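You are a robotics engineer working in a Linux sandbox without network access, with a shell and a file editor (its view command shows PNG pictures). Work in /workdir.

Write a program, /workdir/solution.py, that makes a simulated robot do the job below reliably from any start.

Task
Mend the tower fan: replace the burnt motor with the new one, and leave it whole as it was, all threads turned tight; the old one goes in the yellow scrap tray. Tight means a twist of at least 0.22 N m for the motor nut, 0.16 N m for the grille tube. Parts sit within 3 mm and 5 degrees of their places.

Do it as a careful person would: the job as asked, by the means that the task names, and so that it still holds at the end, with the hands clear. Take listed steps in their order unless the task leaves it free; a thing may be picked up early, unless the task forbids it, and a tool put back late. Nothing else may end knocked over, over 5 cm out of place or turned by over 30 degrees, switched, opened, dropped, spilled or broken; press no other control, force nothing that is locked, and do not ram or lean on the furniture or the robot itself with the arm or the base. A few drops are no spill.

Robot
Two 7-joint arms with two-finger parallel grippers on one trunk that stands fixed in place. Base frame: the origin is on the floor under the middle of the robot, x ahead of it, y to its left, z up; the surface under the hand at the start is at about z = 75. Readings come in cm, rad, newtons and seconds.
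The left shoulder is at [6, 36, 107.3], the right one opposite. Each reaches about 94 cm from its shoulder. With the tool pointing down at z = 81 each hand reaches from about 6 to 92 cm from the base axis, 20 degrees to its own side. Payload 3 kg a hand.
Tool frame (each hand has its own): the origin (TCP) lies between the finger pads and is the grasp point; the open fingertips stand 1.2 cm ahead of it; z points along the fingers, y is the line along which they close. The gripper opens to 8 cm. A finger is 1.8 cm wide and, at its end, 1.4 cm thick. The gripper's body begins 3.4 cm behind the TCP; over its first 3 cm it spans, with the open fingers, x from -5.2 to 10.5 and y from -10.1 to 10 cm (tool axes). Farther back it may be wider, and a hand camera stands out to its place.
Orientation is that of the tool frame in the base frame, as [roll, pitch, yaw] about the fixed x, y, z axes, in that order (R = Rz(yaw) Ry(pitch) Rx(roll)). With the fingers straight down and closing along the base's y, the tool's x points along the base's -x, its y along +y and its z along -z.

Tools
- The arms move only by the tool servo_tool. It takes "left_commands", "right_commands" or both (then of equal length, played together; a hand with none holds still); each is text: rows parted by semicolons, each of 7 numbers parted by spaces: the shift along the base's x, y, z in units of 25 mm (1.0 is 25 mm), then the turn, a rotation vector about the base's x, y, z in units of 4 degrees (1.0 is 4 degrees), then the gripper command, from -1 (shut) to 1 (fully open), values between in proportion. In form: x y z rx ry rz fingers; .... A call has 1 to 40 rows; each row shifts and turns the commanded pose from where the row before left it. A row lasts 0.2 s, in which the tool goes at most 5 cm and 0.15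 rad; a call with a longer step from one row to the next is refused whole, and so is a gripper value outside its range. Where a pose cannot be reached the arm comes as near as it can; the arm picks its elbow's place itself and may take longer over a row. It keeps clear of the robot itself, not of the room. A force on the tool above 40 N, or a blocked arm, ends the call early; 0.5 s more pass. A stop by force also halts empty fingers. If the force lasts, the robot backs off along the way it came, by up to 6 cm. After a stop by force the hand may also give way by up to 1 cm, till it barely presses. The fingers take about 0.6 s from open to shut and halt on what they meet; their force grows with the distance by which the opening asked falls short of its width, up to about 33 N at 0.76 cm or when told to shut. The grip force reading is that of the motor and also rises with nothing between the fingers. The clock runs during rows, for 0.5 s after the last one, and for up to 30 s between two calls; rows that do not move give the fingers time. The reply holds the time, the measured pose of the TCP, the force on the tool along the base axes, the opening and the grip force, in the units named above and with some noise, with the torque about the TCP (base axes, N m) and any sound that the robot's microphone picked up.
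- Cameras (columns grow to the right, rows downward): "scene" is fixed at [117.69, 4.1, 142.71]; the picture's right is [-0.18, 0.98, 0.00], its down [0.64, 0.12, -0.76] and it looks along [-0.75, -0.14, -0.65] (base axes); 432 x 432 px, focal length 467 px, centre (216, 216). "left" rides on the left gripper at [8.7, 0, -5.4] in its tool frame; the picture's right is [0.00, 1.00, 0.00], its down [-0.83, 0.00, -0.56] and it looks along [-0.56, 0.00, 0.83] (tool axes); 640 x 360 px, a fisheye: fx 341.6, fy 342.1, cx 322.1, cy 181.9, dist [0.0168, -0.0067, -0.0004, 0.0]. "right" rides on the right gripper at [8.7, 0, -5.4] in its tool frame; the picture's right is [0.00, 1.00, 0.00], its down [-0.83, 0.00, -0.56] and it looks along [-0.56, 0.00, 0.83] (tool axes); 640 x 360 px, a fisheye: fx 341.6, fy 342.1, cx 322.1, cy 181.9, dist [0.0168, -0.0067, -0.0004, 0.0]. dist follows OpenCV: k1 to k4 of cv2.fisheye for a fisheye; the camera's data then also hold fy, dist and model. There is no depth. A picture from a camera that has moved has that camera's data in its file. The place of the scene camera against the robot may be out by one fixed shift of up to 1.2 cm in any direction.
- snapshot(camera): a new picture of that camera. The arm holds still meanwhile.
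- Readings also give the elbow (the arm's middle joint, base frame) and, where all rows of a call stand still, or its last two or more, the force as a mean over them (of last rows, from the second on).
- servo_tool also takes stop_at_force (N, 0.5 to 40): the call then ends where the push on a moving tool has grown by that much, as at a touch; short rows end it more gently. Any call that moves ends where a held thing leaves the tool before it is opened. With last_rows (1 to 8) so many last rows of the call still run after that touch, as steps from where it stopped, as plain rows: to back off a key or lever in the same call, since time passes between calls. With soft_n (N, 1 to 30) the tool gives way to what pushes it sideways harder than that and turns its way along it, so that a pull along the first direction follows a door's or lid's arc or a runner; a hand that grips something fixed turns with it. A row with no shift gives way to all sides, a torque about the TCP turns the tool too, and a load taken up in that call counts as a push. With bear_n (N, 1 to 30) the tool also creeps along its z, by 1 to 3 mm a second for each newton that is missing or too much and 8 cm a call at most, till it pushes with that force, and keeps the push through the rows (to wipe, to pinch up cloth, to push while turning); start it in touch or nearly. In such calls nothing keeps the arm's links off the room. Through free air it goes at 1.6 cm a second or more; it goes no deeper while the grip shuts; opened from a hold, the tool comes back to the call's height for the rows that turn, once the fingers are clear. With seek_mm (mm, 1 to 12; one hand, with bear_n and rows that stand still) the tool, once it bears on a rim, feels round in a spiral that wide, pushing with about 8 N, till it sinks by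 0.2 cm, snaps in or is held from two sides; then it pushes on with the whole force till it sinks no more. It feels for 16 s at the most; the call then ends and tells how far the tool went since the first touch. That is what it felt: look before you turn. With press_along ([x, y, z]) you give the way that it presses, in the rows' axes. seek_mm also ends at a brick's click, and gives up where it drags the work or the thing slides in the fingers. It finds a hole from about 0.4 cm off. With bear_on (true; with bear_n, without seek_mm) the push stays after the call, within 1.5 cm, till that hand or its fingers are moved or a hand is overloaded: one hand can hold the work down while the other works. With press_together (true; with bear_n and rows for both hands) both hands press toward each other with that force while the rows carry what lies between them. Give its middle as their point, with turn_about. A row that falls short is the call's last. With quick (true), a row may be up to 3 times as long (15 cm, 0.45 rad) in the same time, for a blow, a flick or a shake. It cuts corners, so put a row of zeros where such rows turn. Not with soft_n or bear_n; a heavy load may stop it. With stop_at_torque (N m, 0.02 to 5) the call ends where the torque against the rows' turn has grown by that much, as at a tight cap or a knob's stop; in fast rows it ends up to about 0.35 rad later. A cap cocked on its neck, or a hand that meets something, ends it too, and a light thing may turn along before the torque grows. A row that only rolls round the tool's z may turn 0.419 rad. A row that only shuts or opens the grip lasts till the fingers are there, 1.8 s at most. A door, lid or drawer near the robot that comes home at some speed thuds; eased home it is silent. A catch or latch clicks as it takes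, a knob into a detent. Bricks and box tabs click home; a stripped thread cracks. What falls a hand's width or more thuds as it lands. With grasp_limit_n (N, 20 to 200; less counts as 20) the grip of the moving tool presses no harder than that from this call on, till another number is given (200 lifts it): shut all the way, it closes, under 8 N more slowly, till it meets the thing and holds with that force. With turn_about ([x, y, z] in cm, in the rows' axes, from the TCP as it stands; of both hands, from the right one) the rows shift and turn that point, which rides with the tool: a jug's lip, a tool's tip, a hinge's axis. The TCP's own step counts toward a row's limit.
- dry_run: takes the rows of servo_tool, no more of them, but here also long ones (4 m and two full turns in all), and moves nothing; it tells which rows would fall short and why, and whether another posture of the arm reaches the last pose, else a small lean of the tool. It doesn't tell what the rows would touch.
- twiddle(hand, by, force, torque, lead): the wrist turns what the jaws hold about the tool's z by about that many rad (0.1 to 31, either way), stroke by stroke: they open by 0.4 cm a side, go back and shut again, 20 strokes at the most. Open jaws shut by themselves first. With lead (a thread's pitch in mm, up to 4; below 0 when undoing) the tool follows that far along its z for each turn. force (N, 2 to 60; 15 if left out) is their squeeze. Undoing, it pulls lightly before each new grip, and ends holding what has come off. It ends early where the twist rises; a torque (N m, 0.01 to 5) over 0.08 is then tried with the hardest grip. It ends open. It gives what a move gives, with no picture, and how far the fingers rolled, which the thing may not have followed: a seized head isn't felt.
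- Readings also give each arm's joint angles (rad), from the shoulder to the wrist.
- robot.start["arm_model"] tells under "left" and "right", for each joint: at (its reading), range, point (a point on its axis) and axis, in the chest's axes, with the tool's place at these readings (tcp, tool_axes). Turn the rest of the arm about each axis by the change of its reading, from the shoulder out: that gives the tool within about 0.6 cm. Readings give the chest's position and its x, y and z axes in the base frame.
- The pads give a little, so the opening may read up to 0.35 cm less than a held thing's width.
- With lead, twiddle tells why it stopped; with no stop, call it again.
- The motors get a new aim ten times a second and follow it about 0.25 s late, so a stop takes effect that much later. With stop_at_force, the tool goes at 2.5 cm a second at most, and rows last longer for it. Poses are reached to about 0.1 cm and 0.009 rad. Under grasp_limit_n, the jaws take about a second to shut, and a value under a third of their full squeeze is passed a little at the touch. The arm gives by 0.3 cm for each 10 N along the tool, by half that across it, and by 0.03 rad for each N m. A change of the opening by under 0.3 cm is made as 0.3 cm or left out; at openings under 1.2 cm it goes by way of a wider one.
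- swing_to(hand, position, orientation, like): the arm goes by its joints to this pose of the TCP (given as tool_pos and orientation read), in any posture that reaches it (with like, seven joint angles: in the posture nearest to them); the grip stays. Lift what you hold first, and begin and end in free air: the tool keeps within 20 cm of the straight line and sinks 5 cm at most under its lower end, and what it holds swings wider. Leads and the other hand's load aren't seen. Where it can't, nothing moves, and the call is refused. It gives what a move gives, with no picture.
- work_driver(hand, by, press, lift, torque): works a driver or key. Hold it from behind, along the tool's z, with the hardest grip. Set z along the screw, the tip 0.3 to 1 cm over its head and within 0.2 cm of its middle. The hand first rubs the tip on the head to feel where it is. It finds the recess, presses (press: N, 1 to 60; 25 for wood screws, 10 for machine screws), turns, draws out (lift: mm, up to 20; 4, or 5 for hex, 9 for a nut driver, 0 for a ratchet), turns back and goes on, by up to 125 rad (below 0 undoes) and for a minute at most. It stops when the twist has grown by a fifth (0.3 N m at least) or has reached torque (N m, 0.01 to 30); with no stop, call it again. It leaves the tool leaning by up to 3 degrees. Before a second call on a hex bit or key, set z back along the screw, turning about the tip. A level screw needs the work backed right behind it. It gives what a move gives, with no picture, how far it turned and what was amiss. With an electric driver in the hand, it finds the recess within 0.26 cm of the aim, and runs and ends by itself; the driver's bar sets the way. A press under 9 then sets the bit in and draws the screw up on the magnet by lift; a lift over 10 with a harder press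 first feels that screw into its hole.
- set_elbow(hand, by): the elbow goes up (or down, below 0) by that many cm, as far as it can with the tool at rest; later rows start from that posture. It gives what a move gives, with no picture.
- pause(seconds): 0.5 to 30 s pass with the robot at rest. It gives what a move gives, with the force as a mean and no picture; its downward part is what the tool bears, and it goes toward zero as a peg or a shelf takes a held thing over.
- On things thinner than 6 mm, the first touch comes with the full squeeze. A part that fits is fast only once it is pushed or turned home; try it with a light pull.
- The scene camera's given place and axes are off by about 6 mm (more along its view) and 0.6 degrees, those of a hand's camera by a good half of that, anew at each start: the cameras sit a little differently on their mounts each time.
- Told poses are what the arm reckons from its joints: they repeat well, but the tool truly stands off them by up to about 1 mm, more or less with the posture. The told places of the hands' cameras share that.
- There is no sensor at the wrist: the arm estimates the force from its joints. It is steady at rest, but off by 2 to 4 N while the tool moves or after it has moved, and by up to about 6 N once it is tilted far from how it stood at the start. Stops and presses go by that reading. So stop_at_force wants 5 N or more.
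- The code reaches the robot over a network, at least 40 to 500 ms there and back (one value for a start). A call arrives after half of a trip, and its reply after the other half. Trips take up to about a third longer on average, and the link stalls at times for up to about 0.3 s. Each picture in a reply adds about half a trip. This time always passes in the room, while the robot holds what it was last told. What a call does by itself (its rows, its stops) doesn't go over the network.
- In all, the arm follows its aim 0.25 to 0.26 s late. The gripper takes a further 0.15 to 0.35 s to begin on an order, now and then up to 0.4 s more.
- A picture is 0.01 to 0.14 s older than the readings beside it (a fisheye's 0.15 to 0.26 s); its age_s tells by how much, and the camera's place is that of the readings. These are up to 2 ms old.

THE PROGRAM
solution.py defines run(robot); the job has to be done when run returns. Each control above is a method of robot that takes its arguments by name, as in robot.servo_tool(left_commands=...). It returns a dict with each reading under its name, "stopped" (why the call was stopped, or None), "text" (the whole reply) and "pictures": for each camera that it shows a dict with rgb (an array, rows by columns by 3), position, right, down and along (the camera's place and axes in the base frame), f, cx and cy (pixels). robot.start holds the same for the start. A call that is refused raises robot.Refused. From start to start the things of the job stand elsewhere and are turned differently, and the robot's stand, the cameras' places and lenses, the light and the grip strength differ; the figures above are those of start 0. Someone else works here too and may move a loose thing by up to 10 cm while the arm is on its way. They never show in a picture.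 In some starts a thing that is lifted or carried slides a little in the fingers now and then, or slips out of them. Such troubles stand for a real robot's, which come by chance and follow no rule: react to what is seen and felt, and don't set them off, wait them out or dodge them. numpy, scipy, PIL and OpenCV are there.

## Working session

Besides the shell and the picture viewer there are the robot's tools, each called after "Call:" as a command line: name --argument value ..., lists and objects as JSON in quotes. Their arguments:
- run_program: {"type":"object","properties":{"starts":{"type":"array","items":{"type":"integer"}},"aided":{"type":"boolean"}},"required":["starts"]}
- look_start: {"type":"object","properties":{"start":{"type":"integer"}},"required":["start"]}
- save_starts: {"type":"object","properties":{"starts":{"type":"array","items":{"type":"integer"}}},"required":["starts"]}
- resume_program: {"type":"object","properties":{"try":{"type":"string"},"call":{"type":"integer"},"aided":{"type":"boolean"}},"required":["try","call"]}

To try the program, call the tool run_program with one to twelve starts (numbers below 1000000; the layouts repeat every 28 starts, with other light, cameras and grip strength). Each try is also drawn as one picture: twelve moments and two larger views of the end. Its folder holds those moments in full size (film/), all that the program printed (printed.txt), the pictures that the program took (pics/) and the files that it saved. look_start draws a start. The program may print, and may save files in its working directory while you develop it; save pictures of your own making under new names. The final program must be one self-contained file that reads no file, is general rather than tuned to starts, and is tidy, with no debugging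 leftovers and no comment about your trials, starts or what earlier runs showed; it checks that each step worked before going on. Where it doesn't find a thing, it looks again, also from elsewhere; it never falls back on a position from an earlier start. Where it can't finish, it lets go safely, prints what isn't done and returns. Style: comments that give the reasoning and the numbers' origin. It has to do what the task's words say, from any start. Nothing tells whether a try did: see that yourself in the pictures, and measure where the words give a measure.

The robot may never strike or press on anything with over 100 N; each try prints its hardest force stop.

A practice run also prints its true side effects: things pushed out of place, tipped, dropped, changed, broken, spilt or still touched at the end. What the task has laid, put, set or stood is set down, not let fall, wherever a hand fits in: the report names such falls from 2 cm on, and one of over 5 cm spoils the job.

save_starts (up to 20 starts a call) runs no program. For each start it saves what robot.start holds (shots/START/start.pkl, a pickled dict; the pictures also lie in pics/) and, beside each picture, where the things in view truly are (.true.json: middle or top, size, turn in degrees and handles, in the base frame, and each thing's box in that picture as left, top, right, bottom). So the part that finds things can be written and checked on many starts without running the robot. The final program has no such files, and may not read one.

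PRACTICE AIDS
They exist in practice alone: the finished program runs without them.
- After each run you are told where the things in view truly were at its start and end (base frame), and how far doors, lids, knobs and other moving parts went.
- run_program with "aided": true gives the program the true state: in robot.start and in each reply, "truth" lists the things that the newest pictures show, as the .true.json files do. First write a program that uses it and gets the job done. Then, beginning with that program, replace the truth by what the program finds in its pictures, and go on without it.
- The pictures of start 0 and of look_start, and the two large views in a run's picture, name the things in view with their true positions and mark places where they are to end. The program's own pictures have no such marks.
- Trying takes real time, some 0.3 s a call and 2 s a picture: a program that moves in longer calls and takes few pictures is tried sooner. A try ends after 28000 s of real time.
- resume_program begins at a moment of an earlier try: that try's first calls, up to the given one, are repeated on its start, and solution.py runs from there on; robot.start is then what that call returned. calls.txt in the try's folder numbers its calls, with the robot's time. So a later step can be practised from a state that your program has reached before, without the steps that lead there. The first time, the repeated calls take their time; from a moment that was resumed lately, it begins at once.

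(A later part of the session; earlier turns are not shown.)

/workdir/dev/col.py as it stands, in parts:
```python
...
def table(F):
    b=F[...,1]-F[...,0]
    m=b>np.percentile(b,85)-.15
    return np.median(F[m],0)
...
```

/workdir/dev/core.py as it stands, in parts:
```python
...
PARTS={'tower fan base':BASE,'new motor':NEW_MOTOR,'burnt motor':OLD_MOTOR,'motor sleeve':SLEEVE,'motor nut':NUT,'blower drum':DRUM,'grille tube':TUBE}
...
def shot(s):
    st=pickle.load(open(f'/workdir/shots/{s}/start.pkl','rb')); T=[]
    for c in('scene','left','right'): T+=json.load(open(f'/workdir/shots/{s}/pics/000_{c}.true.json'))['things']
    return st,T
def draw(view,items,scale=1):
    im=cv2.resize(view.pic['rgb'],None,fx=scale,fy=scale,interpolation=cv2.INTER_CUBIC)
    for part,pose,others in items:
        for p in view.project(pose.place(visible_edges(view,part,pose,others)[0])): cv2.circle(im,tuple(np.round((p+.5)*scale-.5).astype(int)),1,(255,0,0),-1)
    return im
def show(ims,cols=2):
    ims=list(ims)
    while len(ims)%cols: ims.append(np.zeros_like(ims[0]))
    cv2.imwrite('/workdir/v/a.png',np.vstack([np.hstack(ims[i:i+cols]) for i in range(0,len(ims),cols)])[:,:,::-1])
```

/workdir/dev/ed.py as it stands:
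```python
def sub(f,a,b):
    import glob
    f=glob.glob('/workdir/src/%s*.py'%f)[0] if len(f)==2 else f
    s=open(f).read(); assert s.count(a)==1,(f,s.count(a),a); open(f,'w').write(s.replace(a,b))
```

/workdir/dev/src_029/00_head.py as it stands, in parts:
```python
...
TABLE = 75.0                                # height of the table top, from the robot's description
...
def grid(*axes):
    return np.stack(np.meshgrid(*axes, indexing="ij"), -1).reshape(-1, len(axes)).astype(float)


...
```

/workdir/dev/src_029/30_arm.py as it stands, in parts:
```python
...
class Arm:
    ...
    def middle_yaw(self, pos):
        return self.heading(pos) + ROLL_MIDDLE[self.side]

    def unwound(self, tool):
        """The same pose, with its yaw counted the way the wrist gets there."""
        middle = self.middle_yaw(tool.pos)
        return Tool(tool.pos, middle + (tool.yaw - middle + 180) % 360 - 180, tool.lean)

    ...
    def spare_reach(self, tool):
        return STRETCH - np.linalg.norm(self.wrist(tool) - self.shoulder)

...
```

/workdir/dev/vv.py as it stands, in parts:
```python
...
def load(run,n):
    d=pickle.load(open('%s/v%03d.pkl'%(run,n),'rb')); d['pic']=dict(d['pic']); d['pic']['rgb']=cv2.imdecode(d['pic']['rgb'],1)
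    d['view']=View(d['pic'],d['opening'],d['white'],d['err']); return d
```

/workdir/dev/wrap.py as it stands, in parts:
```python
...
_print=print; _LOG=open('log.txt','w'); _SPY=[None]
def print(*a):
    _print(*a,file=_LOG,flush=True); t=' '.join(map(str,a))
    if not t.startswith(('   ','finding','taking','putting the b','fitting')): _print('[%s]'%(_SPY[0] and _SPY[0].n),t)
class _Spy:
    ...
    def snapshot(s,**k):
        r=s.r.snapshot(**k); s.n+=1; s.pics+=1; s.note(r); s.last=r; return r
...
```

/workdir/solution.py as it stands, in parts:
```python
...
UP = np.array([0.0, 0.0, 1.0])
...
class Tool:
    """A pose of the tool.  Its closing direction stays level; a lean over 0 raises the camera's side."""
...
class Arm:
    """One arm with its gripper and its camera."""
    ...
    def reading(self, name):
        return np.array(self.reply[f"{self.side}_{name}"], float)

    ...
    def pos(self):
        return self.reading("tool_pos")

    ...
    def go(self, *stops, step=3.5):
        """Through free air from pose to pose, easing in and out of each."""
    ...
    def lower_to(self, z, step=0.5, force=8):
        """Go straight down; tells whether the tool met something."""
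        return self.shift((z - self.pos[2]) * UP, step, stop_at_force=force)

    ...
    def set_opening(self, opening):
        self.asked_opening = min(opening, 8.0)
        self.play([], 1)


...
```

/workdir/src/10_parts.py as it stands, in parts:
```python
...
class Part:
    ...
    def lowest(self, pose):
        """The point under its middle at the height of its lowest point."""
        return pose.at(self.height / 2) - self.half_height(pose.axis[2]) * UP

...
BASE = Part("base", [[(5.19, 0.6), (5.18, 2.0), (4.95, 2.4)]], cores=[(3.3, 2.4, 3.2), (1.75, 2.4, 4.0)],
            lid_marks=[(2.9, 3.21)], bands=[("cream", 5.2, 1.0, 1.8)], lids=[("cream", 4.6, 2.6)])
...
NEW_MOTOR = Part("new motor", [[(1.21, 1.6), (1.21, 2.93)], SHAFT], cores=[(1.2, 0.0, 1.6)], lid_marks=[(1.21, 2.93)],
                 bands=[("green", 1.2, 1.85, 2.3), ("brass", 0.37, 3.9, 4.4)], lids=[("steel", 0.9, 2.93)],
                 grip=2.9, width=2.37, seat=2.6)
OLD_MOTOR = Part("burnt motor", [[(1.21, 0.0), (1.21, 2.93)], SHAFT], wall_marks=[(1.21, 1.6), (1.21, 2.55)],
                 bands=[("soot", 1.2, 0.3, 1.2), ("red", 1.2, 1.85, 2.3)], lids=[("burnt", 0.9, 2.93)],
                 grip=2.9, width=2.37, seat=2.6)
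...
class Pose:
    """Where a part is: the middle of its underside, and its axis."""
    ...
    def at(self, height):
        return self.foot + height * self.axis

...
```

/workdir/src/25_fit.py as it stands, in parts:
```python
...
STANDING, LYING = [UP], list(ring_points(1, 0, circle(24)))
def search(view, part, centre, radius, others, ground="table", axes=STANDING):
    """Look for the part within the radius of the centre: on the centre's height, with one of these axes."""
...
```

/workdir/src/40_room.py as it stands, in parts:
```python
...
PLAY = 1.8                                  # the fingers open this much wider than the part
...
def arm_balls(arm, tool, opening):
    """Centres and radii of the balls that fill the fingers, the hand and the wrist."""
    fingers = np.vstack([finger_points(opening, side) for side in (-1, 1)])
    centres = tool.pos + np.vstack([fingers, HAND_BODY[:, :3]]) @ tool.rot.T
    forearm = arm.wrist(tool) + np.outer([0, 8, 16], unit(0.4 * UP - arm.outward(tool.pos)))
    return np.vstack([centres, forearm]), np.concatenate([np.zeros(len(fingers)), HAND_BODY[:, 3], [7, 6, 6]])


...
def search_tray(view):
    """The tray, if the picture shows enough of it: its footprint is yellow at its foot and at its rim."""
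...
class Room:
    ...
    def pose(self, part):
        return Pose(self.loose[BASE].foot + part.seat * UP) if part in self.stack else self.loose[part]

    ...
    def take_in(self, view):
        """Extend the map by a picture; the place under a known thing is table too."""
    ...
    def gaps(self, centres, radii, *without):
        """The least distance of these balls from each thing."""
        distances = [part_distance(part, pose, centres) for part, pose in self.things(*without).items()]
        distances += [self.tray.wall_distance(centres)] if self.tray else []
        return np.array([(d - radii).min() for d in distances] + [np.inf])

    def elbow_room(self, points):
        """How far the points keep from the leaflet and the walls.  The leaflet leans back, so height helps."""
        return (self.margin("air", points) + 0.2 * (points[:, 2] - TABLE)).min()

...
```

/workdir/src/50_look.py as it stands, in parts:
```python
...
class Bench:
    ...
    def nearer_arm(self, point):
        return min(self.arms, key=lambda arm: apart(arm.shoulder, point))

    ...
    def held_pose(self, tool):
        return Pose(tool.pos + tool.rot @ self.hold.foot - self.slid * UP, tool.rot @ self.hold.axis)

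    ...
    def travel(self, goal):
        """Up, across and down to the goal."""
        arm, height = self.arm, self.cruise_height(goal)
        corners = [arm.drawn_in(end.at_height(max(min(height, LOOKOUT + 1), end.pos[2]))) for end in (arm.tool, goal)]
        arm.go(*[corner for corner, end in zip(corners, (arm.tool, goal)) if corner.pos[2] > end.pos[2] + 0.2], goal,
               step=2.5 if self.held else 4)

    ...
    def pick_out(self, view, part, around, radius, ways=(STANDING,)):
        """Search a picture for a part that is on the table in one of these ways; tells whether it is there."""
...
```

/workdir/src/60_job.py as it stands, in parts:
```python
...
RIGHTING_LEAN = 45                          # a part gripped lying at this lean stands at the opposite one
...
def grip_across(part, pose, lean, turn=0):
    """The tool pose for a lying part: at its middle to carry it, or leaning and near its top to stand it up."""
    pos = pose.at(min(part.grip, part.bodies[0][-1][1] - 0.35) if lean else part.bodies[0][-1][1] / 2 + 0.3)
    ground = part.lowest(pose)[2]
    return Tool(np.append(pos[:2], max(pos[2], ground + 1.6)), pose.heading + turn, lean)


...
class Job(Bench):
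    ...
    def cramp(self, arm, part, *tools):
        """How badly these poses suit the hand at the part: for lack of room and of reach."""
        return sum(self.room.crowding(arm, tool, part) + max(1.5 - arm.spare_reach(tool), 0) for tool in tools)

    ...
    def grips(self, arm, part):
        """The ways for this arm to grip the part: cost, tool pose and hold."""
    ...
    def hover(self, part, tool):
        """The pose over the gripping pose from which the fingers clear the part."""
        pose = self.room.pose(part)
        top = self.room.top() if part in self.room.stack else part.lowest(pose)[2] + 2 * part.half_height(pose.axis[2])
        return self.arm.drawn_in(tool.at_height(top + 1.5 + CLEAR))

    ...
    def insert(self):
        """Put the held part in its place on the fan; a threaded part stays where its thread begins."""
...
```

View /workdir/runs/032_start90/film.png

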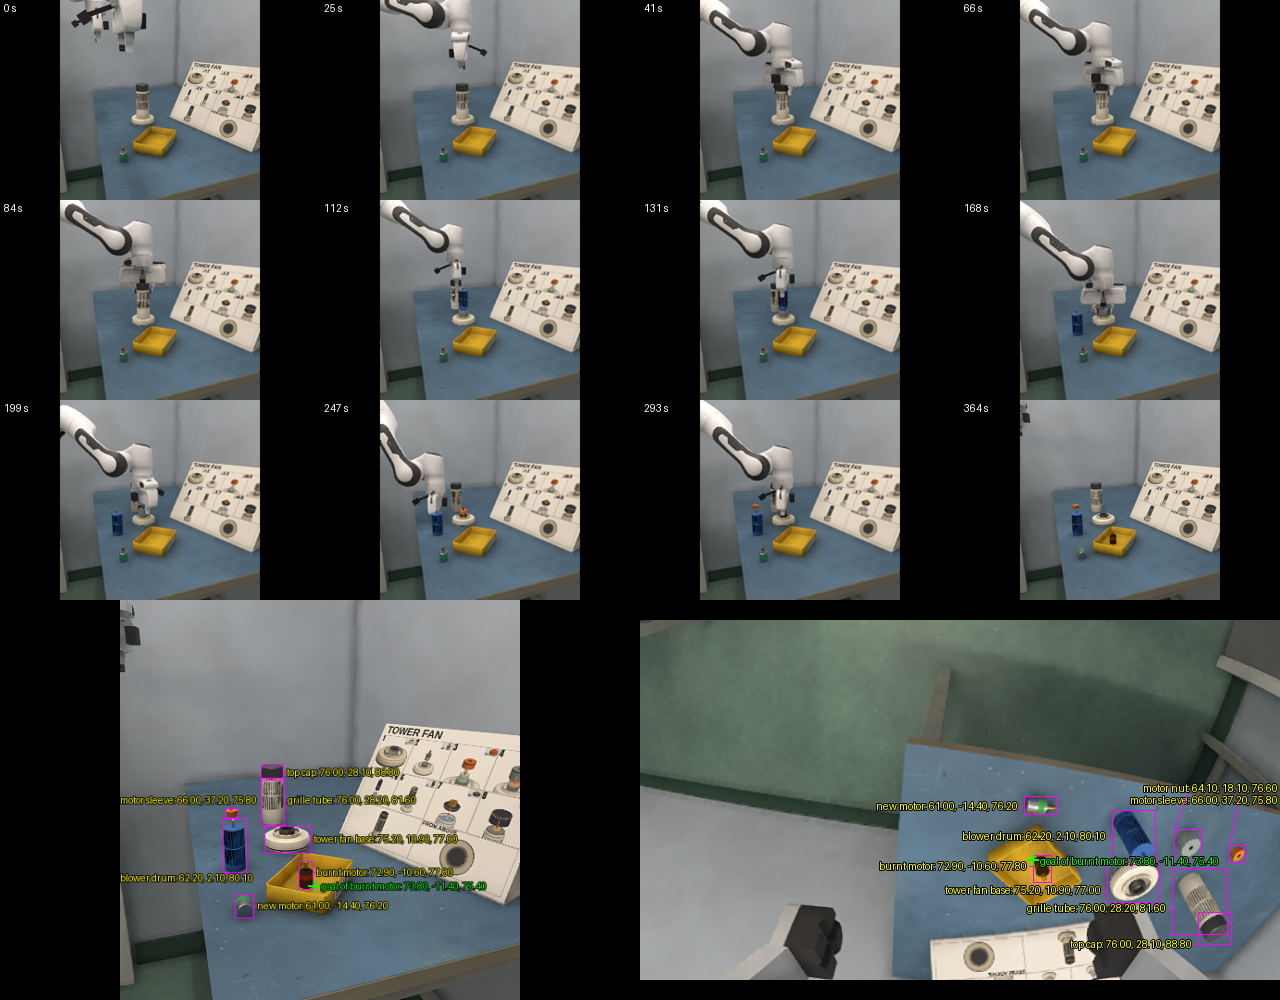

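```bash
cd /workdir; cat dev/lg.sh; dev/lg.sh 032_start90 160 190; cat dev/tw.py; python3 dev/tw.py tube '032*'; python3 dev/tw.py nut '032*'
```

```text
#!/bin/bash
# lg.sh run from to
awk -v a=$2 -v b=$3 '/^   #[0-9]+/{n=substr($1,2)+0} n>=a&&n<=b' runs/$1/log.txt | sed -E 's/ +/ /g; s/\[ /[/g; s/ \]/]/g; s/ T\[[^]]*\]//; s/stop_at_force/saf/; s/\((left|right) hand\)//; s/d\[0\. 0\. 0\.\] //; s/ t-?0 / /' | sed -E 's/head pan.*//' | cut -c1-${4:-190}
 #160 look 
 held burnt motor slide 0.00 best other e0.71 c0.80 nominal 
 #161 322s(4) l n6 d[0. 0. 3.48] -> [62.03 -10.26 83.2] y-54.3 l-12.2 F[0.1 -2.2 -2.1] w2.32 
 #162 look 
 held burnt motor slide 0.00 best other e0.71 c0.92 nominal 
 #163 325s(4) l n8 d[10.86 -0.41 0.01] t19 -> [72.97 -10.63 83.2] y-35.0 l-12.1 F[-1. 0.3 1.2] w2.32 
 #164 look 
 held burnt motor slide 0.00 best other e0.36 c0.62 nominal 
 #165 328s(4) l n9 d[0. 0. -3.99] -> [72.95 -10.62 79.19] y-35.0 l-12.1 F[-0.2 -0.3 1.2] w2.32 saf=8 
 #166 330s(6) l n13 d[0. 0. -1.38] -> [72.99 -10.67 78.47] y-35.0 l-12.1 F[0.2 -0.6 2.7] w2.32 saf=5 stopped in row 10 : FORCE
 #167 332s(1) l n1 -> [72.99 -10.67 78.47] y-35.0 l-12.1 F[0.5 -0.5 2.] w4.13 
 #168 334s(2) l n7 d[0. 0. 4.73] -> [72.99 -10.64 83.2] y-35.0 l-12.1 F[-0.3 -1.9 0.4] w4.13 
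 #169 look 
 sight burnt motor [72.86 -10.77 75.4] e0.96 c0.94 
fitting the new motor
 #170 335s(1) l n1 -> [72.99 -10.64 83.2] y-35.0 l-12.1 F[-0.1 -1.9 0.4] w4.13 
 #171 338s(2) l n8 d[-12.28 -7.5 -0.4] t20 -> [60.66 -18.12 82.83] y-14.7 l0.1 F[1.3 0.6 0.4] w4.13 
 #172 look 
 sight new motor [60.95 -18.12 75.] e0.92 c0.99 
 #173 340s(1) l n3 d[0.29 0. -0.03] -> [60.98 -18.14 82.73] y-14.8 l0.1 F[1.7 -0.8 0.9] w4.13 
 #174 342s(2) l n11 d[-0.03 0.02 -4.83] -> [61.01 -18.14 77.98] y-14.8 l0.1 F[0.3 -2.2 2.8] w4.13 saf=8 
 #175 344s(1) l n1 -> [61.01 -18.13 77.97] y-14.8 l0.1 F[0.6 -2.3 2.8] w2.32 
 #176 346s(3) l n7 d[0. 0. 1.6] -> [60.98 -18.12 79.59] y-14.8 l0.1 F[-0.4 0.2 0.7] w2.32 saf=15 
 #177 look 
 held new motor slide 0.00 best other e0.47 c0.63 nominal 
 #178 348s(2) l n6 d[0. 0. 3.98] -> [60.99 -18.09 83.58] y-14.7 l0.2 F[-0.5 -1.5 -0.1] w0.00 stopped in row 6 : the held thing left the tool
again: it slipped out of the fingers
 #179 349s(1) l n1 -> [60.99 -18.1 83.57] y-14.8 l0.2 F[-0.5 -1.6 -0.2] w0.00 
 #180 351s(1) l n1 -> [60.99 -18.1 83.57] y-14.8 l0.2 F[-0.5 -1.6 -0.1] w4.13 
 #181 354s(3) l n16 d[-7.19 7.03 22.43] t-30 -> [53.84 -11. 105.93] y-44.4 l-0.1 F[1.3 -1. 1.5] w4.13 
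 #182 look 
 sight base [75.17 10.87 75.] e1.00 c0.97 
Not done: fitting the new motor, and all that follows it (no hand gets at the new motor).
 #183 364s(6) l n18 d[-11.84 40.89 8.39] t35 -> [42.03 29.79 114.4] y-9.8 l-0.1 F[0.8 -0.4 -0.1] w4.13 
REAL 724 s, cpu 13 s, calls 183, pics 38
import re,sys,glob
for f in sorted(sum([glob.glob('runs/%s/log.txt'%a) for a in sys.argv[2:]],[])):
    print(f); sec=''; out=[]
    for l in list(open(f))+['end']:
        if not l.startswith(('   ','again')):
            if out: print('  ',' '.join(out))
            sec=l.strip(); out=[]
        if not(sec.startswith('fit') and sys.argv[1] in sec): continue
        if l.startswith('again'): out.append('\n    AGAIN')
        m=re.search(r' t(-?\d+) -> \[(.*?)\].*F\[(.*?)\] T\[(.*?)\] w(\S+) bear_n=(\d+)',l)
        if m:
            t,z,tz=int(m.group(1)),m.group(2).split()[2],m.group(4).split()[2]
            out.append(tz if t==-5 and len(out) and 'z' not in out[-1][:0] and last==-5 else '%s[%d z%s w%s] %s'%('\n     ' if t==0 else '',t,z,m.group(5),tz)); last=t
        if 'pop' in l or 'snap' in l: out+=re.findall('pop|snap',l)
runs/032_start102/log.txt
   pop 
     [0 z90.17 w5.64] -0.06 [-255 z89.92 w5.64] -0.06 snap 
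     [0 z89.93 w5.62] -0.07 [-255 z89.72 w5.60] 0.01 pop 
     [0 z89.76 w5.60] -0.09 [-210 z89.57 w5.60] 0.2 [-5 z89.52 w5.56] 0.32 snap 0.67 
     [0 z91.4 w5.62] -0.03
runs/032_start103/log.txt
   
     [0 z90.11 w5.67] 0. [-255 z89.9 w5.64] -0.09 
     [0 z89.93 w5.62] -0.01 [-255 z89.68 w5.59] 0.14 
     [0 z89.68 w5.64] -0.02 [-210 z89.5 w5.64] 0.22 [-5 z89.49 w5.64] 0.55 0.47 
     [0 z91.41 w5.70] -0.17
runs/032_start105/log.txt
   
     [0 z90.18 w5.60] -0.05 [-255 z89.9 w5.58] 0.07 
     [0 z89.92 w5.67] -0.03 [-255 z89.8 w5.62] -0.21 
     [0 z89.75 w5.65] 0.03 [-210 z89.53 w5.62] -0.02 [-5 z89.53 w5.62] 0.16 0.05 0.05 0.3 0.42 
     [0 z91.4 w5.70] 0.06
runs/032_start108/log.txt
   
     [0 z90.13 w5.64] 0.09 [-255 z89.87 w5.59] -0.06 pop 
     [0 z89.9 w5.64] -0.02 [-255 z89.67 w5.64] -0.04 snap 
     [0 z89.72 w5.59] -0.07 [-210 z89.52 w5.59] 0.21 [-5 z89.51 w5.59] 0.63 0.65 
     [0 z91.35 w5.67] -0.13
runs/032_start109/log.txt
   pop 
     [0 z90.13 w5.60] 0.08 snap [-255 z89.98 w5.60] 0.04 
     [0 z89.96 w5.62] 0.08 [-255 z89.66 w5.60] 0.06 
     [0 z89.72 w5.68] 0.03 [-210 z89.49 w5.64] 0.13 [-5 z89.49 w5.64] 0.33 0.64 
     [0 z91.38 w5.72] -0.04
runs/032_start111/log.txt
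   
     [0 z90.06 w5.62] 0.14 [-255 z89.82 w5.59] 0.17 pop 
     [0 z89.83 w5.66] 0.14 snap [-255 z89.6 w5.66] -0.07 
     [0 z89.61 w5.62] 0.08 pop [-210 z89.45 w5.59] 0.23 snap [-5 z89.44 w5.59] 0.28 0.62 
     [0 z91.44 w5.70] 0.13
runs/032_start84/log.txt
   pop 
     [0 z90.08 w5.62] -0.06 [-255 z89.89 w5.62] -0.06 snap 
     [0 z89.87 w5.66] -0.15 [-255 z89.67 w5.65] -0.09 
     [0 z89.67 w5.60] -0.05 [-210 z89.51 w5.60] 0.2 [-5 z89.51 w5.60] 0.41 0.53 
     [0 z91.3 w5.66] 0.02
runs/032_start89/log.txt
   
     [0 z90.08 w5.60] 0.06 [-255 z89.83 w5.57] -0.05 
     [0 z89.85 w5.68] -0.06 [-255 z89.62 w5.65] 0.12 
     [0 z89.63 w5.68] 0.1 [-210 z89.44 w5.65] 0.35 [-5 z89.43 w5.65] 0.43 0.29 
     [0 z91.43 w5.71] 0.11
runs/032_start90/log.txt
runs/032_start92/log.txt
   pop 
     [0 z90.14 w5.63] -0.16 snap [-255 z89.9 w5.63] -0.1 
     [0 z89.92 w5.59] -0.15 [-255 z89.7 w5.59] -0.07 pop 
     [0 z89.71 w5.63] -0.22 [-210 z89.53 w5.63] 0.1 [-5 z89.52 w5.63] 0.47 0.37 snap 
     [0 z91.28 w5.68] 0.02
runs/032_start95/log.txt
   pop 
     [0 z90.15 w5.62] 0.19 [-255 z89.97 w5.62] 0.14 snap pop 
     [0 z89.94 w5.62] 0.27 snap [-255 z89.76 w5.62] 0.19 
     [0 z89.74 w5.59] 0.14 [-210 z89.58 w5.59] 0.45 pop [-5 z89.57 w5.55] 0.75 0.86 snap 
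     [0 z91.36 w5.62] 0.22
runs/032_start97/log.txt
   pop 
     [0 z90.17 w5.58] 0.01 [-255 z89.94 w5.58] 0. snap 
     [0 z89.97 w5.66] 0.04 [-255 z89.71 w5.65] 0.02 
     [0 z89.74 w5.66] 0.03 [-210 z89.53 w5.63] 0.16 [-5 z89.53 w5.63] 0.19 0.58 
     [0 z91.32 w5.71] -0.07
runs/032_start102/log.txt
   
     [0 z81.11 w4.40] -0.05 [-229 z80.99 w4.40] -0.01 
     [0 z80.98 w4.38] -0.07 [-229 z80.85 w4.36] 0. 
     [0 z80.86 w4.44] -0.06 [-229 z80.73 w4.44] -0.11 
     [0 z80.65 w4.32] -0.11 [-229 z80.5 w4.32] -0.03 
     [0 z80.62 w4.42] 0.09 [-184 z80.52 w4.42] 0.31 [-5 z80.4 w4.42] 0.39 0.51
runs/032_start103/log.txt
   
     [0 z81.13 w4.40] -0.08 [-229 z80.97 w4.40] -0.12 
     [0 z81.05 w4.43] -0.09 [-229 z80.91 w4.43] 0.12 
     [0 z80.79 w4.43] -0.14 [-229 z80.68 w4.43] -0.12 
     [0 z80.74 w4.40] -0.03 [-229 z80.58 w4.40] -0.05 
     [0 z80.58 w4.46] -0.04 [-184 z80.48 w4.46] 0.26 [-5 z80.42 w4.46] 0.41 0.66
runs/032_start105/log.txt
   
     [0 z81.04 w4.42] -0.07 [-229 z80.91 w4.42] 0. 
     [0 z80.93 w4.38] -0.09 [-229 z80.79 w4.38] -0.13 
     [0 z80.85 w4.45] 0.04 [-229 z80.7 w4.45] -0.21 
     [0 z80.68 w4.38] 0.04 [-229 z80.56 w4.38] 0.01 
     [0 z80.67 w4.40] 0.11 [-184 z80.58 w4.40] 0.09 [-5 z80.58 w4.40] 0.38 0.51
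runs/032_start108/log.txt
   
     [0 z81.19 w4.43] 0.02 [-229 z81.05 w4.43] -0.01 
     [0 z80.95 w4.35] 0. [-229 z80.78 w4.32] 0.04 
     [0 z80.77 w4.43] 0.1 [-229 z80.62 w4.40] -0.11 
     [0 z80.78 w4.40] -0.08 [-229 z80.65 w4.40] -0.17 
     [0 z80.66 w4.35] -0.07 [-184 z80.53 w4.35] 0.23 [-5 z80.53 w4.35] 0.52 0.5
runs/032_start109/log.txt
   
     [0 z81.13 w4.42] 0.04 [-229 z80.99 w4.42] 0. 
     [0 z80.99 w4.42] 0.08 [-229 z80.86 w4.42] 0.15 
     [0 z80.85 w4.36] 0. [-229 z80.71 w4.36] -0.01 
     [0 z80.75 w4.42] 0.03 [-229 z80.6 w4.42] -0.05 
     [0 z80.53 w4.42] -0.13 [-184 z80.45 w4.42] 0.16 [-5 z80.42 w4.42] 0.36 0.46 0.3
runs/032_start111/log.txt
   
     [0 z81.11 w4.44] 0.11 [-229 z80.96 w4.44] 0.04 
     [0 z80.96 w4.40] 0.14 [-229 z80.82 w4.37] 0.04 
     [0 z80.81 w4.40] 0.02 [-229 z80.7 w4.40] 0.12 
     [0 z80.8 w4.44] 0.16 [-229 z80.66 w4.44] 0.08 
     [0 z80.6 w4.40] 0.13 [-184 z80.45 w4.40] 0.31 [-5 z80.45 w4.40] 0.58 0.62
runs/032_start84/log.txt
   
     [0 z81.17 w4.40] 0.02 [-229 z81.02 w4.38] -0.06 
     [0 z80.99 w4.45] -0.15 [-229 z80.87 w4.45] -0.15 
     [0 z80.82 w4.38] 0. [-229 z80.71 w4.38] -0.09 
     [0 z80.76 w4.42] -0.17 [-229 z80.62 w4.42] -0.04 
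     [0 z80.67 w4.43] -0.21 [-184 z80.55 w4.42] 0.28 [-5 z80.51 w4.37] 0.11 0.3 0.48
runs/032_start89/log.txt
   
     [0 z81.11 w4.44] 0.1 [-229 z80.98 w4.44] 0.17 
     [0 z81.04 w4.35] -0.01 [-229 z80.89 w4.32] 0.02 
     [0 z80.84 w4.47] 0.13 [-229 z80.71 w4.47] 0.11 
     [0 z80.75 w4.41] 0.04 [-229 z80.66 w4.41] -0.09 
     [0 z80.6 w4.38] -0.04 [-184 z80.5 w4.38] 0.29 [-5 z80.48 w4.38] 0.47 0.5
runs/032_start90/log.txt
runs/032_start92/log.txt
   
     [0 z81.17 w4.39] -0.14 [-229 z81.04 w4.39] -0.03 
     [0 z80.98 w4.37] -0.03 [-229 z80.89 w4.37] 0.05 
     [0 z80.86 w4.44] -0.01 [-229 z80.75 w4.44] -0.12 
     [0 z80.72 w4.35] -0.04 [-229 z80.6 w4.35] -0.09 
     [0 z80.63 w4.39] -0.01 [-184 z80.56 w4.39] -0.09 [-5 z80.56 w4.39] 0.31 0.47 0.45
runs/032_start95/log.txt
   
     [0 z81.07 w4.41] 0.23 [-229 z80.96 w4.41] 0.17 
     [0 z81.05 w4.37] 0.1 [-229 z80.94 w4.37] 0.15 
     [0 z80.88 w4.45] 0.25 [-229 z80.75 w4.45] 0.18 
     [0 z80.83 w4.37] 0.37 [-229 z80.69 w4.37] 0.25 
     [0 z80.68 w4.41] 0.18 [-184 z80.6 w4.41] 0.32 [-5 z80.6 w4.41] 0.52 0.57 0.85
runs/032_start97/log.txt
   
     [0 z81.17 w4.43] -0.03 [-229 z81.04 w4.43] -0.02 
     [0 z81. w4.38] 0. [-229 z80.85 w4.38] 0.14 
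     [0 z80.86 w4.46] 0.09 [-229 z80.74 w4.46] 0.11 
     [0 z80.78 w4.40] -0.06 [-229 z80.64 w4.40] -0.06 
     [0 z80.55 w4.40] 0.09 [-184 z80.43 w4.38] 0.45 [-5 z80.39 w4.38] 0.66 0.5
```

```bash
cd /workdir; cat dev/vv.py dev/core.py dev/t10.py dev/ed.py; ls runs/032_start90/ | head -80; cat runs/032_start90/calls.txt | tail -12
```

```text
import sys,pickle; sys.path.insert(0,'dev')
from core import *
def load(run,n):
    d=pickle.load(open('%s/v%03d.pkl'%(run,n),'rb')); d['pic']=dict(d['pic']); d['pic']['rgb']=cv2.imdecode(d['pic']['rgb'],1)
    d['view']=View(d['pic'],d['opening'],d['white'],d['err']); return d
import glob,pickle,json,sys,time
for _f in sorted(glob.glob('/workdir/src/*.py')): exec(compile(open(_f).read(),_f,'exec'))
np.set_printoptions(precision=2,suppress=True,linewidth=200)
PARTS={'tower fan base':BASE,'new motor':NEW_MOTOR,'burnt motor':OLD_MOTOR,'motor sleeve':SLEEVE,'motor nut':NUT,'blower drum':DRUM,'grille tube':TUBE}
HALF={BASE:2,NEW_MOTOR:2.4,OLD_MOTOR:2.4,SLEEVE:.78,NUT:1.6,DRUM:5.15,TUBE:6.6}
def true_poses(truth):
    return {PARTS[t['name']]:Pose(np.array(t['centre'])-HALF[PARTS[t['name']]]*UP) for t in truth or [] if t['name'] in PARTS}
def shot(s):
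    st=pickle.load(open(f'/workdir/shots/{s}/start.pkl','rb')); T=[]
    for c in('scene','left','right'): T+=json.load(open(f'/workdir/shots/{s}/pics/000_{c}.true.json'))['things']
    return st,T
def draw(view,items,scale=1):
    im=cv2.resize(view.pic['rgb'],None,fx=scale,fy=scale,interpolation=cv2.INTER_CUBIC)
    for part,pose,others in items:
        for p in view.project(pose.place(visible_edges(view,part,pose,others)[0])): cv2.circle(im,tuple(np.round((p+.5)*scale-.5).astype(int)),1,(255,0,0),-1)
    return im
def show(ims,cols=2):
    ims=list(ims)
    while len(ims)%cols: ims.append(np.zeros_like(ims[0]))
    cv2.imwrite('/workdir/v/a.png',np.vstack([np.hstack(ims[i:i+cols]) for i in range(0,len(ims),cols)])[:,:,::-1])
import sys; sys.path.insert(0,'dev')
from vv import *
BY={p.name:p for p in PARTS.values()}
ims=[]
for n in (152,154,156,158,160,162,164):
    d=load('runs/029_start56',n); v=d['view']
    others={BY[k]:Pose(*q) for k,q in d['loose'].items() if k!='burnt motor'}
    t=time.time(); s=search(v,OLD_MOTOR,np.array([66,-10,75.]),45,others,'table',LYING); t=time.time()-t
    u=search(v,OLD_MOTOR,np.array([66,-10,75.]),45,others)
    print(n,'%.1fs'%t,s and (s.pose.at(2.4),round(s.pose.heading),round(s.edges,2),round(s.colours,2)),u and (u.pose.foot,u.edges,u.colours))
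    if s:
        c=v.project(s.pose.at(2.4)).astype(int)*4; im=np.pad(draw(v,[(OLD_MOTOR,s.pose,others)],4),((150,150),(150,150),(0,0))); ims.append(im[c[1]:c[1]+300,c[0]:c[0]+300])
show(ims,4)
def sub(f,a,b):
    import glob
    f=glob.glob('/workdir/src/%s*.py'%f)[0] if len(f)==2 else f
    s=open(f).read(); assert s.count(a)==1,(f,s.count(a),a); open(f,'w').write(s.replace(a,b))
calls.txt
film
film.png
log.txt
pics
printed.txt
solution.py
v003.pkl
v005.pkl
v007.pkl
v009.pkl
v012.pkl
v038.pkl
v041.pkl
v046.pkl
v048.pkl
v050.pkl
v055.pkl
v058.pkl
v063.pkl
v065.pkl
v070.pkl
v073.pkl
v104.pkl
v107.pkl
v112.pkl
v114.pkl
v116.pkl
v121.pkl
v124.pkl
v129.pkl
v131.pkl
v133.pkl
v138.pkl
v141.pkl
v146.pkl
v148.pkl
v155.pkl
v160.pkl
v162.pkl
v164.pkl
v169.pkl
v172.pkl
v177.pkl
v182.pkl
172 337.9 s snapshot
173 339.5 s servo_tool
174 342.4 s servo_tool
175 343.8 s servo_tool
176 345.9 s servo_tool
177 346.2 s snapshot
178 348.1 s servo_tool
179 349.0 s servo_tool
180 350.6 s servo_tool
181 354.5 s servo_tool
182 354.7 s snapshot
183 364.0 s servo_tool
```

```bash
cd /workdir; cat > dev/off.py <<'E'
"""Offline: rebuild a Job from the saved looks of a run (no robot)."""
import sys; sys.path.insert(0,'/workdir/dev')
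from vv import *
BY={p.name:p for p in PARTS.values()}
class Fake:
    def __init__(s,start): s.start=start
def rebuild(run,upto,layout=None):
    import re,os
    st=int(re.search(r'start(\d+)',run).group(1))
    job=Job(Fake(shot(st%28)[0])); room=job.room
    for f in sorted(glob.glob(run+'/v*.pkl')):
        n=int(f[-7:-4])
        if n>upto: break
        d=load(run,n); v=d['view']
        room.loose={BY[k]:Pose(*q) for k,q in d['loose'].items()}; room.stack=[BY[k] for k in d['stack']]
        room.tray=search_tray(v) or room.tray
        room.take_in(v)
    job.arm=job.fitter=job.nearer_arm(room.loose[BASE].foot)
    for a in job.arms: a.calibrated=a is job.fitter
    return job,d
E
cat > dev/t11.py <<'E'
import sys; sys.path.insert(0,'/workdir/dev')
from off import *
job,d=rebuild('runs/032_start90',182); room=job.room; v=d['view']
print({p.name:(q.foot,q.axis) for p,q in room.loose.items()}, room.tray)
print(job.pick_out(v,NEW_MOTOR,np.array([61,-18,75.]),45,(STANDING,LYING)),room.loose[NEW_MOTOR])
for arm in job.arms:
    for cost,tool,hold in job.grips(arm,NEW_MOTOR):
        c,r=arm_balls(arm,tool,NEW_MOTOR.width+PLAY)
        print(arm.side,cost,tool,arm.spare_reach(tool),arm.unwound(tool).yaw-arm.middle_yaw(tool.pos),room.gaps(c,r,NEW_MOTOR),(c[:,2]-r).min())
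show([draw(v,[(NEW_MOTOR,room.loose[NEW_MOTOR],{})],2)],1)
E
python3 dev/t11.py
```

```text
{'base': (array([75.13, 10.87, 75.  ]), array([0., 0., 1.])), 'grille tube': (array([75.94, 27.96, 75.  ]), array([0., 0., 1.])), 'blower drum': (array([62.08,  1.94, 75.  ]), array([0., 0., 1.])), 'motor nut': (array([63.99, 17.92, 75.  ]), array([0., 0., 1.])), 'motor sleeve': (array([65.96, 37.07, 75.  ]), array([0., 0., 1.])), 'burnt motor': (array([ 72.86, -10.77,  75.4 ]), array([0., 0., 1.])), 'new motor': (array([ 60.93, -18.08,  75.  ]), array([0., 0., 1.]))} Tray(centre=array([ 73.69, -11.5 ,  75.  ]), axes=array([[ 0.66, -0.75,  0.  ],
       [ 0.75,  0.66,  0.  ],
       [ 0.  ,  0.  ,  1.  ]]))
True Pose(foot=array([ 60.82, -16.85,  76.21]), axis=array([0.04, 1.  , 0.  ]))
left inf Tool(pos=array([ 60.89, -15.09,  76.6 ]), yaw=np.float64(87.87850597690242), lean=0) 4.279811579656268 175.82509593523403 [18.61 33.58  9.84 25.63 42.74  1.75  0.1    inf] 75.39999999999999
left inf Tool(pos=array([ 60.89, -15.09,  76.6 ]), yaw=np.float64(267.87850597690243), lean=0) 4.279811579656268 -4.174904064765883 [14.59 32.13  4.53 20.47 40.33  1.75  0.1    inf] 75.39999999999999
left inf Tool(pos=array([ 60.92, -14.27,  76.6 ]), yaw=np.float64(87.87850597690242), lean=45) 10.276413615348481 175.35040906764291 [12.29 22.71 -0.76 10.98 28.56  0.52 -0.47   inf] 75.11507575950824
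right inf Tool(pos=array([ 60.89, -15.09,  76.6 ]), yaw=np.float64(87.87850597690242), lean=0) 20.280140783209703 22.009645940694256 [18.61 36.91  9.84 25.75 45.59  1.75  0.1    inf] 75.39999999999999
right inf Tool(pos=array([ 60.89, -15.09,  76.6 ]), yaw=np.float64(267.87850597690243), lean=0) 20.280140783209703 -157.99035405930573 [14.59 32.13  4.53 20.47 40.33  1.75  0.1    inf] 75.39999999999999
right inf Tool(pos=array([ 60.92, -14.27,  76.6 ]), yaw=np.float64(87.87850597690242), lean=45) 11.014265762524282 21.28169108545542 [12.29 23.26 -0.76 14.87 33.04  0.52 -0.47   inf] 75.11507575950824
```

```bash
cd /workdir
cat > probe.sh <<'E'
#!/bin/bash
# probe.sh < harness   (src + dev wrap + harness that overrides _run)
cd /workdir; cat src/*.py dev/wrap.py - > solution.py; python3 -m py_compile solution.py; rm -rf __pycache__
E
chmod +x probe.sh
./probe.sh <<'E'

def _run(robot):
    arm=Arm(robot,'left'); arm.set_opening(3.0)
    p=np.array([62,17,90.])
    arm.go(Tool(p+15*UP,0))
    for yaw,leans in ((-20,(-28,-35,-45,-55)),(-20,(45,52,60,70))):
        for lean in leans:
            arm.go(Tool(p-4*UP,yaw,lean))
            arm.lower_to(75.5,0.3,6)
            _print('lean',lean,'tcp z',arm.pos[2]-75,arm.tool.lean,arm.reading('ft_torque'),arm.reading('ft_force'),arm.reply['stopped'])
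            if lean in(-45,60): robot.snapshot(camera='scene')
            arm.go(Tool(p-4*UP,yaw,lean))
E
```

```text
(no output)
```

View /workdir/start0/pics/000_scene.png

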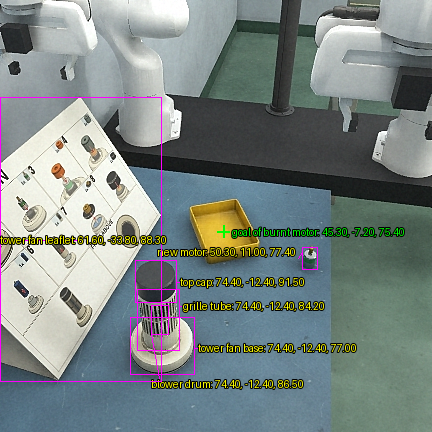

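```bash
cd /workdir; ./probe.sh <<'E'

def _run(robot):
    arm=Arm(robot,'left'); arm.set_opening(3.0)
    p=np.array([72,5,90.])
    arm.go(Tool(p+17*UP,0))
    for yaw,leans in ((0,(-28,-35,-45,-55)),(-180,(45,52,60,70))):
        arm.go(Tool(p+17*UP,yaw,0))
        for lean in leans:
            arm.go(Tool(p-4*UP,yaw,lean))
            arm.lower_to(75.5,0.3,6)
            _print('lean',lean,'tcp z',arm.pos[2]-75,arm.tool.lean,arm.reading('ft_torque'),arm.reading('ft_force'),arm.reply['stopped'])
            if lean in(-45,60): robot.snapshot(camera='scene')
            arm.go(Tool(p-4*UP,yaw,lean))
        arm.go(Tool(p+17*UP,yaw,0))
E
```

```text
(no output)
```

Call:
run_program --starts '[0]' --aided true

```text
start 0: the program ran to its end; ended at 100 s after 32 calls; force stops 1, the hardest at 40 N; side effects: none; picture: runs/033_start0/film.png
truly, at the start (base frame, cm): tower fan base middle [74.4, -12.4, 77.0], turned 161.0 degrees; new motor middle [50.3, 11.0, 77.4], turned 161.0 degrees; blower drum middle [74.4, -12.4, 86.5], turned 161.0 degrees; grille tube middle [74.4, -12.4, 84.2], turned 161.0 degrees; top cap middle [74.4, -12.4, 91.5], turned 161.0 degrees; yellow scrap tray top [45.3, -7.2, 75.4], turned -153.0 degrees; tower fan leaflet middle [61.6, -33.8, 88.3], turned 173.0 degrees
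truly, at the end (base frame, cm): tower fan base middle [74.4, -12.4, 77.0], turned 161.0 degrees; new motor middle [50.4, 11.0, 77.4], turned 161.0 degrees; blower drum middle [74.4, -12.4, 86.5], turned 161.0 degrees; grille tube middle [74.4, -12.4, 84.2], turned 161.0 degrees; top cap middle [74.4, -12.4, 91.5], turned 161.0 degrees; yellow scrap tray top [45.3, -7.2, 75.4], turned -153.0 degrees; tower fan leaflet middle [61.6, -33.8, 88.3], turned 173.0 degrees; yellow scrap tray middle [45.3, -7.2, 76.7], turned -153.0 degrees
lean -28 tcp z 1.5100000000000051 -27.616595572405906 [-0.15  0.36 -0.13] [0.8 0.7 0.8] stopped in row 34 (left hand): the force on the tool passed its limit at 40 N (the readings are from after the stop); the commanded pose is now the measured one
lean -35 tcp z 1.5300000000000011 -35.294204925184935 [ 0.18  0.08 -0.12] [ 0.1 -1.1 -0.2] stopped in row 34 (left hand): the force on the tool changed by as much as was asked; the commanded pose now lies on the row's line, as far along as the tool got
lean -45 tcp z 3.2099999999999937 -44.633597107405606 [ 0.01  0.12 -0.11] [ 0.3 -0.5 -0.4] stopped in row 28 (left hand): the force on the tool changed by as much as was asked; the commanded pose now lies on the row's line, as far along as the tool got
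lean -55 tcp z 6.459999999999994 -55.63744736547983 [ 0.02  0.04 -0.11] [ 0.3 -0.8 -1.1] stopped in row 20 (left hand): the arm was blocked (forearm on something outside); the commanded pose is now the measured one
lean 45 tcp z 1.519999999999996 44.97719194888605 [ 0.06  0.26 -0.07] [0.9 1.3 0.7] stopped in row 35 (left hand): the force on the tool changed by as much as was asked; the commanded pose now lies on the row's line, as far along as the tool got
lean 52 tcp z 1.4899999999999949 51.967307282475794 [ 0.01  0.17 -0.06] [ 0.1 -0.3  0.6] stopped in row 34 (left hand): the force on the tool changed by as much as was asked; the commanded pose now lies on the row's line, as far along as the tool got
lean 60 tcp z 2.25 59.75965891466196 [ 0.19  0.19 -0.21] [0.2 0.5 0.4] stopped in row 32 (left hand): the force on the tool changed by as much as was asked; the commanded pose now lies on the row's line, as far along as the tool got
lean 70 tcp z 3.299999999999997 69.49990184354503 [ 0.06  0.17 -0.31] [-0.2  0.3 -0.6] stopped in row 28 (left hand): the force on the tool changed by as much as was asked; the commanded pose now lies on the row's line, as far along as the tool got
[32] REAL 92 s, cpu 0 s, calls 32, pics 2
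```

```bash
cd /workdir
python3 - <<'E'
import sys; sys.path.insert(0,'dev')
from ed import sub
sub('40','''    The spans are those of the robot's description; the camera and the box across from it are narrow.
    """
    points = np.vstack([grid(np.linspace(-2.6, 2.6, 5), np.linspace(-10.1, 10.1, 17), [-3.4, -6, -9]),
                        grid([-5.2, -3.9], np.linspace(-3, 3, 5), [-3.4, -6.5, -10]),
                        grid(np.linspace(3.9, 10.5, 6), np.linspace(-2, 2, 4), [-3.4, -8])])
''','''    The spans are those of the robot's description; the camera and the box across from it are narrow.
    Their outer corners stand back, as measured by lowering the leaning hand on the table.
    """
    points = np.vstack([grid(np.linspace(-2.6, 2.6, 5), np.linspace(-10.1, 10.1, 17), [-3.4, -6, -9]),
                        grid([-5.2, -3.9], np.linspace(-3, 3, 5), [-3.4, -6.5, -10]),
                        grid(np.linspace(3.9, 10.5, 6), np.linspace(-2, 2, 4), [-3.4, -8])])
    points[:, 2] = np.minimum(points[:, 2], np.minimum(4.4 - points[:, 0], 0.9 + points[:, 0]))
''')
sub('40','''PLAY = 1.8                                  # the fingers open this much wider than the part
''','''PLAY, LEAST_PLAY = 1.8, 0.8                 # the fingers open this much wider than the part; less where cramped
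''')
sub('40','''        centres, radii = arm_balls(arm, tool, part.width + PLAY)
        gaps = self.gaps(centres, radii, part)
        if gaps.min() < 0.1 or (centres[:, 2] - radii).min() < TABLE - 0.3:
            return np.inf
        return (np.maximum(2.5 - np.append(gaps, self.elbow_room(centres[radii == 0])), 0) ** 2).sum()
''','''        centres, radii = arm_balls(arm, tool, part.width + LEAST_PLAY)
        gaps = self.gaps(centres, radii, part)
        if gaps.min() < 0 or (centres[:, 2] - radii).min() < TABLE:
            return np.inf
        return (np.maximum(2.8 - np.append(gaps, self.elbow_room(centres[radii == 0])), 0) ** 2).sum()

    def opening_for(self, arm, tool, part):
        """The opening for fingers that stand round the part: as wide as its neighbours allow."""
        gap = self.gaps(*arm_balls(arm, tool, part.width + PLAY), part).min()
        return part.width + np.clip(PLAY + 2 * (gap - 0.3), LEAST_PLAY, PLAY)
''')
sub('60','''RIGHTING_LEAN = 45                          # a part gripped lying at this lean stands at the opposite one
''','''RIGHTING_LEAN = 50                          # a part gripped lying so stands at -40; both just clear the table
''')
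sub('60','''def grip_across(part, pose, lean, turn=0):
    """The tool pose for a lying part: at its middle to carry it, or leaning and near its top to stand it up."""
    pos = pose.at(min(part.grip, part.bodies[0][-1][1] - 0.35) if lean else part.bodies[0][-1][1] / 2 + 0.3)
    ground = part.lowest(pose)[2]
    return Tool(np.append(pos[:2], max(pos[2], ground + 1.6)), pose.heading + turn, lean)
''','''def grip_across(part, pose, height, lean=0, turn=0):
    """The tool pose for gripping a lying part at this height of its axis; the fingertips clear the ground."""
    pos = pose.at(height)
    return Tool(np.append(pos[:2], max(pos[2], part.lowest(pose)[2] + 1.65)), pose.heading + turn, lean)


def righting_grip(part, pose):
    return grip_across(part, pose, min(part.grip, part.body_height - 0.35), RIGHTING_LEAN)
''')
sub('10','''    @property
    def slide_room(self):
        """How far it can slide before its main body leaves the fingertips, which stand 1.2 cm ahead of the TCP."""
        return self.bodies[0][-1][1] - self.grip + 1.3
''','''    @property
    def body_height(self):
        """Its height without a shaft or a pin."""
        return self.bodies[0][-1][1]

    @property
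    def slide_room(self):
        """How far it can slide before its body leaves the fingertips, which stand 1.2 cm ahead of the TCP."""
        return self.body_height - self.grip + 1.3
''')
sub('60','''tools.append(grip_across(part, self.held_pose(tools[0]), RIGHTING_LEAN))''','''tools.append(righting_grip(part, self.held_pose(tools[0])))''')
sub('60','''            for lean, turn in [(0, 0), (0, 180), (RIGHTING_LEAN, 0)]:
                tool = grip_across(part, pose, lean, turn)
                cost = self.cramp(arm, part, tool) + 10 * (lean == 0 and part is not OLD_MOTOR)
                yield cost, tool, Pose((pose.foot - tool.pos) @ tool.rot, pose.axis @ tool.rot)
''','''            options = [(10 * (part is not OLD_MOTOR) + 10 * abs(share - 0.6),
                        grip_across(part, pose, share * part.body_height, turn=turn))
                       for share in (0.6, 0.35, 0.9, 0.1) for turn in (0, 180)]
            for cost, tool in [(0, righting_grip(part, pose))] + options:
                hold = Pose((pose.foot - tool.pos) @ tool.rot, pose.axis @ tool.rot)
                yield cost + self.cramp(arm, part, tool), tool, hold
''')
sub('60','''        arm.set_opening(part.width + PLAY)
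        self.travel(self.hover(part, tool))
''','''        arm.set_opening(self.room.opening_for(arm, tool, part))
        self.travel(self.hover(part, tool))
''')
sub('60','''        arm = self.arm
        arm.set_opening(part.width + PLAY)
        if self.hover(part, arm.tool).pos[2] > arm.pos[2]:''','''        arm = self.arm
        arm.set_opening(self.room.opening_for(arm, arm.tool, part))
        if self.hover(part, arm.tool).pos[2] > arm.pos[2]:''')
E
python3 dev/t11.py | cut -c1-150; python3 - <<'E'
import sys; sys.path.insert(0,'/workdir/dev')
from core import *
for s in range(28):
    T={t['name']:t for t in shot(s)[1]}
    print(s,[np.round(T[k]['centre'][:2],1).tolist() for k in('tower fan base','new motor','yellow scrap tray') if k in T])
E
```

```text
{'base': (array([75.13, 10.87, 75.  ]), array([0., 0., 1.])), 'grille tube': (array([75.94, 27.96, 75.  ]), array([0., 0., 1.])), 'blower drum': (arra
       [ 0.75,  0.66,  0.  ],
       [ 0.  ,  0.  ,  1.  ]]))
True Pose(foot=array([ 60.82, -16.85,  76.21]), axis=array([0.04, 1.  , 0.  ]))
left inf Tool(pos=array([ 60.92, -14.27,  76.65]), yaw=np.float64(87.87850597690242), lean=50) 10.351739009726991 175.35040906764291 [11.16 22.19 -2.0
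left inf Tool(pos=array([ 60.89, -15.1 ,  76.65]), yaw=np.float64(87.87850597690242), lean=0) 4.28273175219735 175.8291438705092 [18.77 33.59  9.85 25
left 17.966309655797478 Tool(pos=array([ 60.89, -15.1 ,  76.65]), yaw=np.float64(267.87850597690243), lean=0) 4.28273175219735 -4.170856129490858 [15.
left inf Tool(pos=array([ 60.86, -15.83,  76.65]), yaw=np.float64(87.87850597690242), lean=0) 3.8070812227836797 176.25000957108887 [19.42 34.17 10.58
left 17.1901091116688 Tool(pos=array([ 60.86, -15.83,  76.65]), yaw=np.float64(267.87850597690243), lean=0) 3.8070812227836797 -3.7499904289111328 [15
left inf Tool(pos=array([ 60.92, -14.22,  76.65]), yaw=np.float64(87.87850597690242), lean=0) 4.8480570763561275 175.31695742712927 [18.   32.9   8.97
left 22.80214024576764 Tool(pos=array([ 60.92, -14.22,  76.65]), yaw=np.float64(267.87850597690243), lean=0) 4.8480570763561275 -4.683042572870704 [14
left inf Tool(pos=array([ 60.83, -16.56,  76.65]), yaw=np.float64(87.87850597690242), lean=0) 3.3273797464349 176.665522048625 [20.07 34.75 11.13 26.7
left 17.441898046232264 Tool(pos=array([ 60.83, -16.56,  76.65]), yaw=np.float64(267.87850597690243), lean=0) 3.3273797464349 -3.3344779513749927 [16.
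right inf Tool(pos=array([ 60.92, -14.27,  76.65]), yaw=np.float64(87.87850597690242), lean=50) 9.808193850085829 21.28169108545542 [11.16 22.19 -2.06
right 17.966309655797478 Tool(pos=array([ 60.89, -15.1 ,  76.65]), yaw=np.float64(87.87850597690242), lean=0) 20.292607772434174 22.01593283261883 [18
right inf Tool(pos=array([ 60.89, -15.1 ,  76.65]), yaw=np.float64(267.87850597690243), lean=0) 20.292607772434174 -157.98406716738117 [15.32 32.14  4
right 17.1901091116688 Tool(pos=array([ 60.86, -15.83,  76.65]), yaw=np.float64(87.87850597690242), lean=0) 20.569279926714835 22.677032370316056 [19.
right inf Tool(pos=array([ 60.86, -15.83,  76.65]), yaw=np.float64(267.87850597690243), lean=0) 20.569279926714835 -157.32296762968394 [15.89 32.83  5
right 22.80214024576764 Tool(pos=array([ 60.92, -14.22,  76.65]), yaw=np.float64(87.87850597690242), lean=0) 19.95050538876356 21.23107847605378 [18. 
right inf Tool(pos=array([ 60.92, -14.22,  76.65]), yaw=np.float64(267.87850597690243), lean=0) 19.95050538876356 -158.76892152394623 [14.66 31.31  3.
right 17.441898046232264 Tool(pos=array([ 60.83, -16.56,  76.65]), yaw=np.float64(87.87850597690242), lean=0) 20.838190114001925 23.344455636281566 [2
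right inf Tool(pos=array([ 60.83, -16.56,  76.65]), yaw=np.float64(267.87850597690243), lean=0) 20.838190114001925 -156.65554436371843 [16.46 33.53  6Traceback (most recent call last):
  File "<stdin>", line 5, in <module>
KeyError: 'centre'
```

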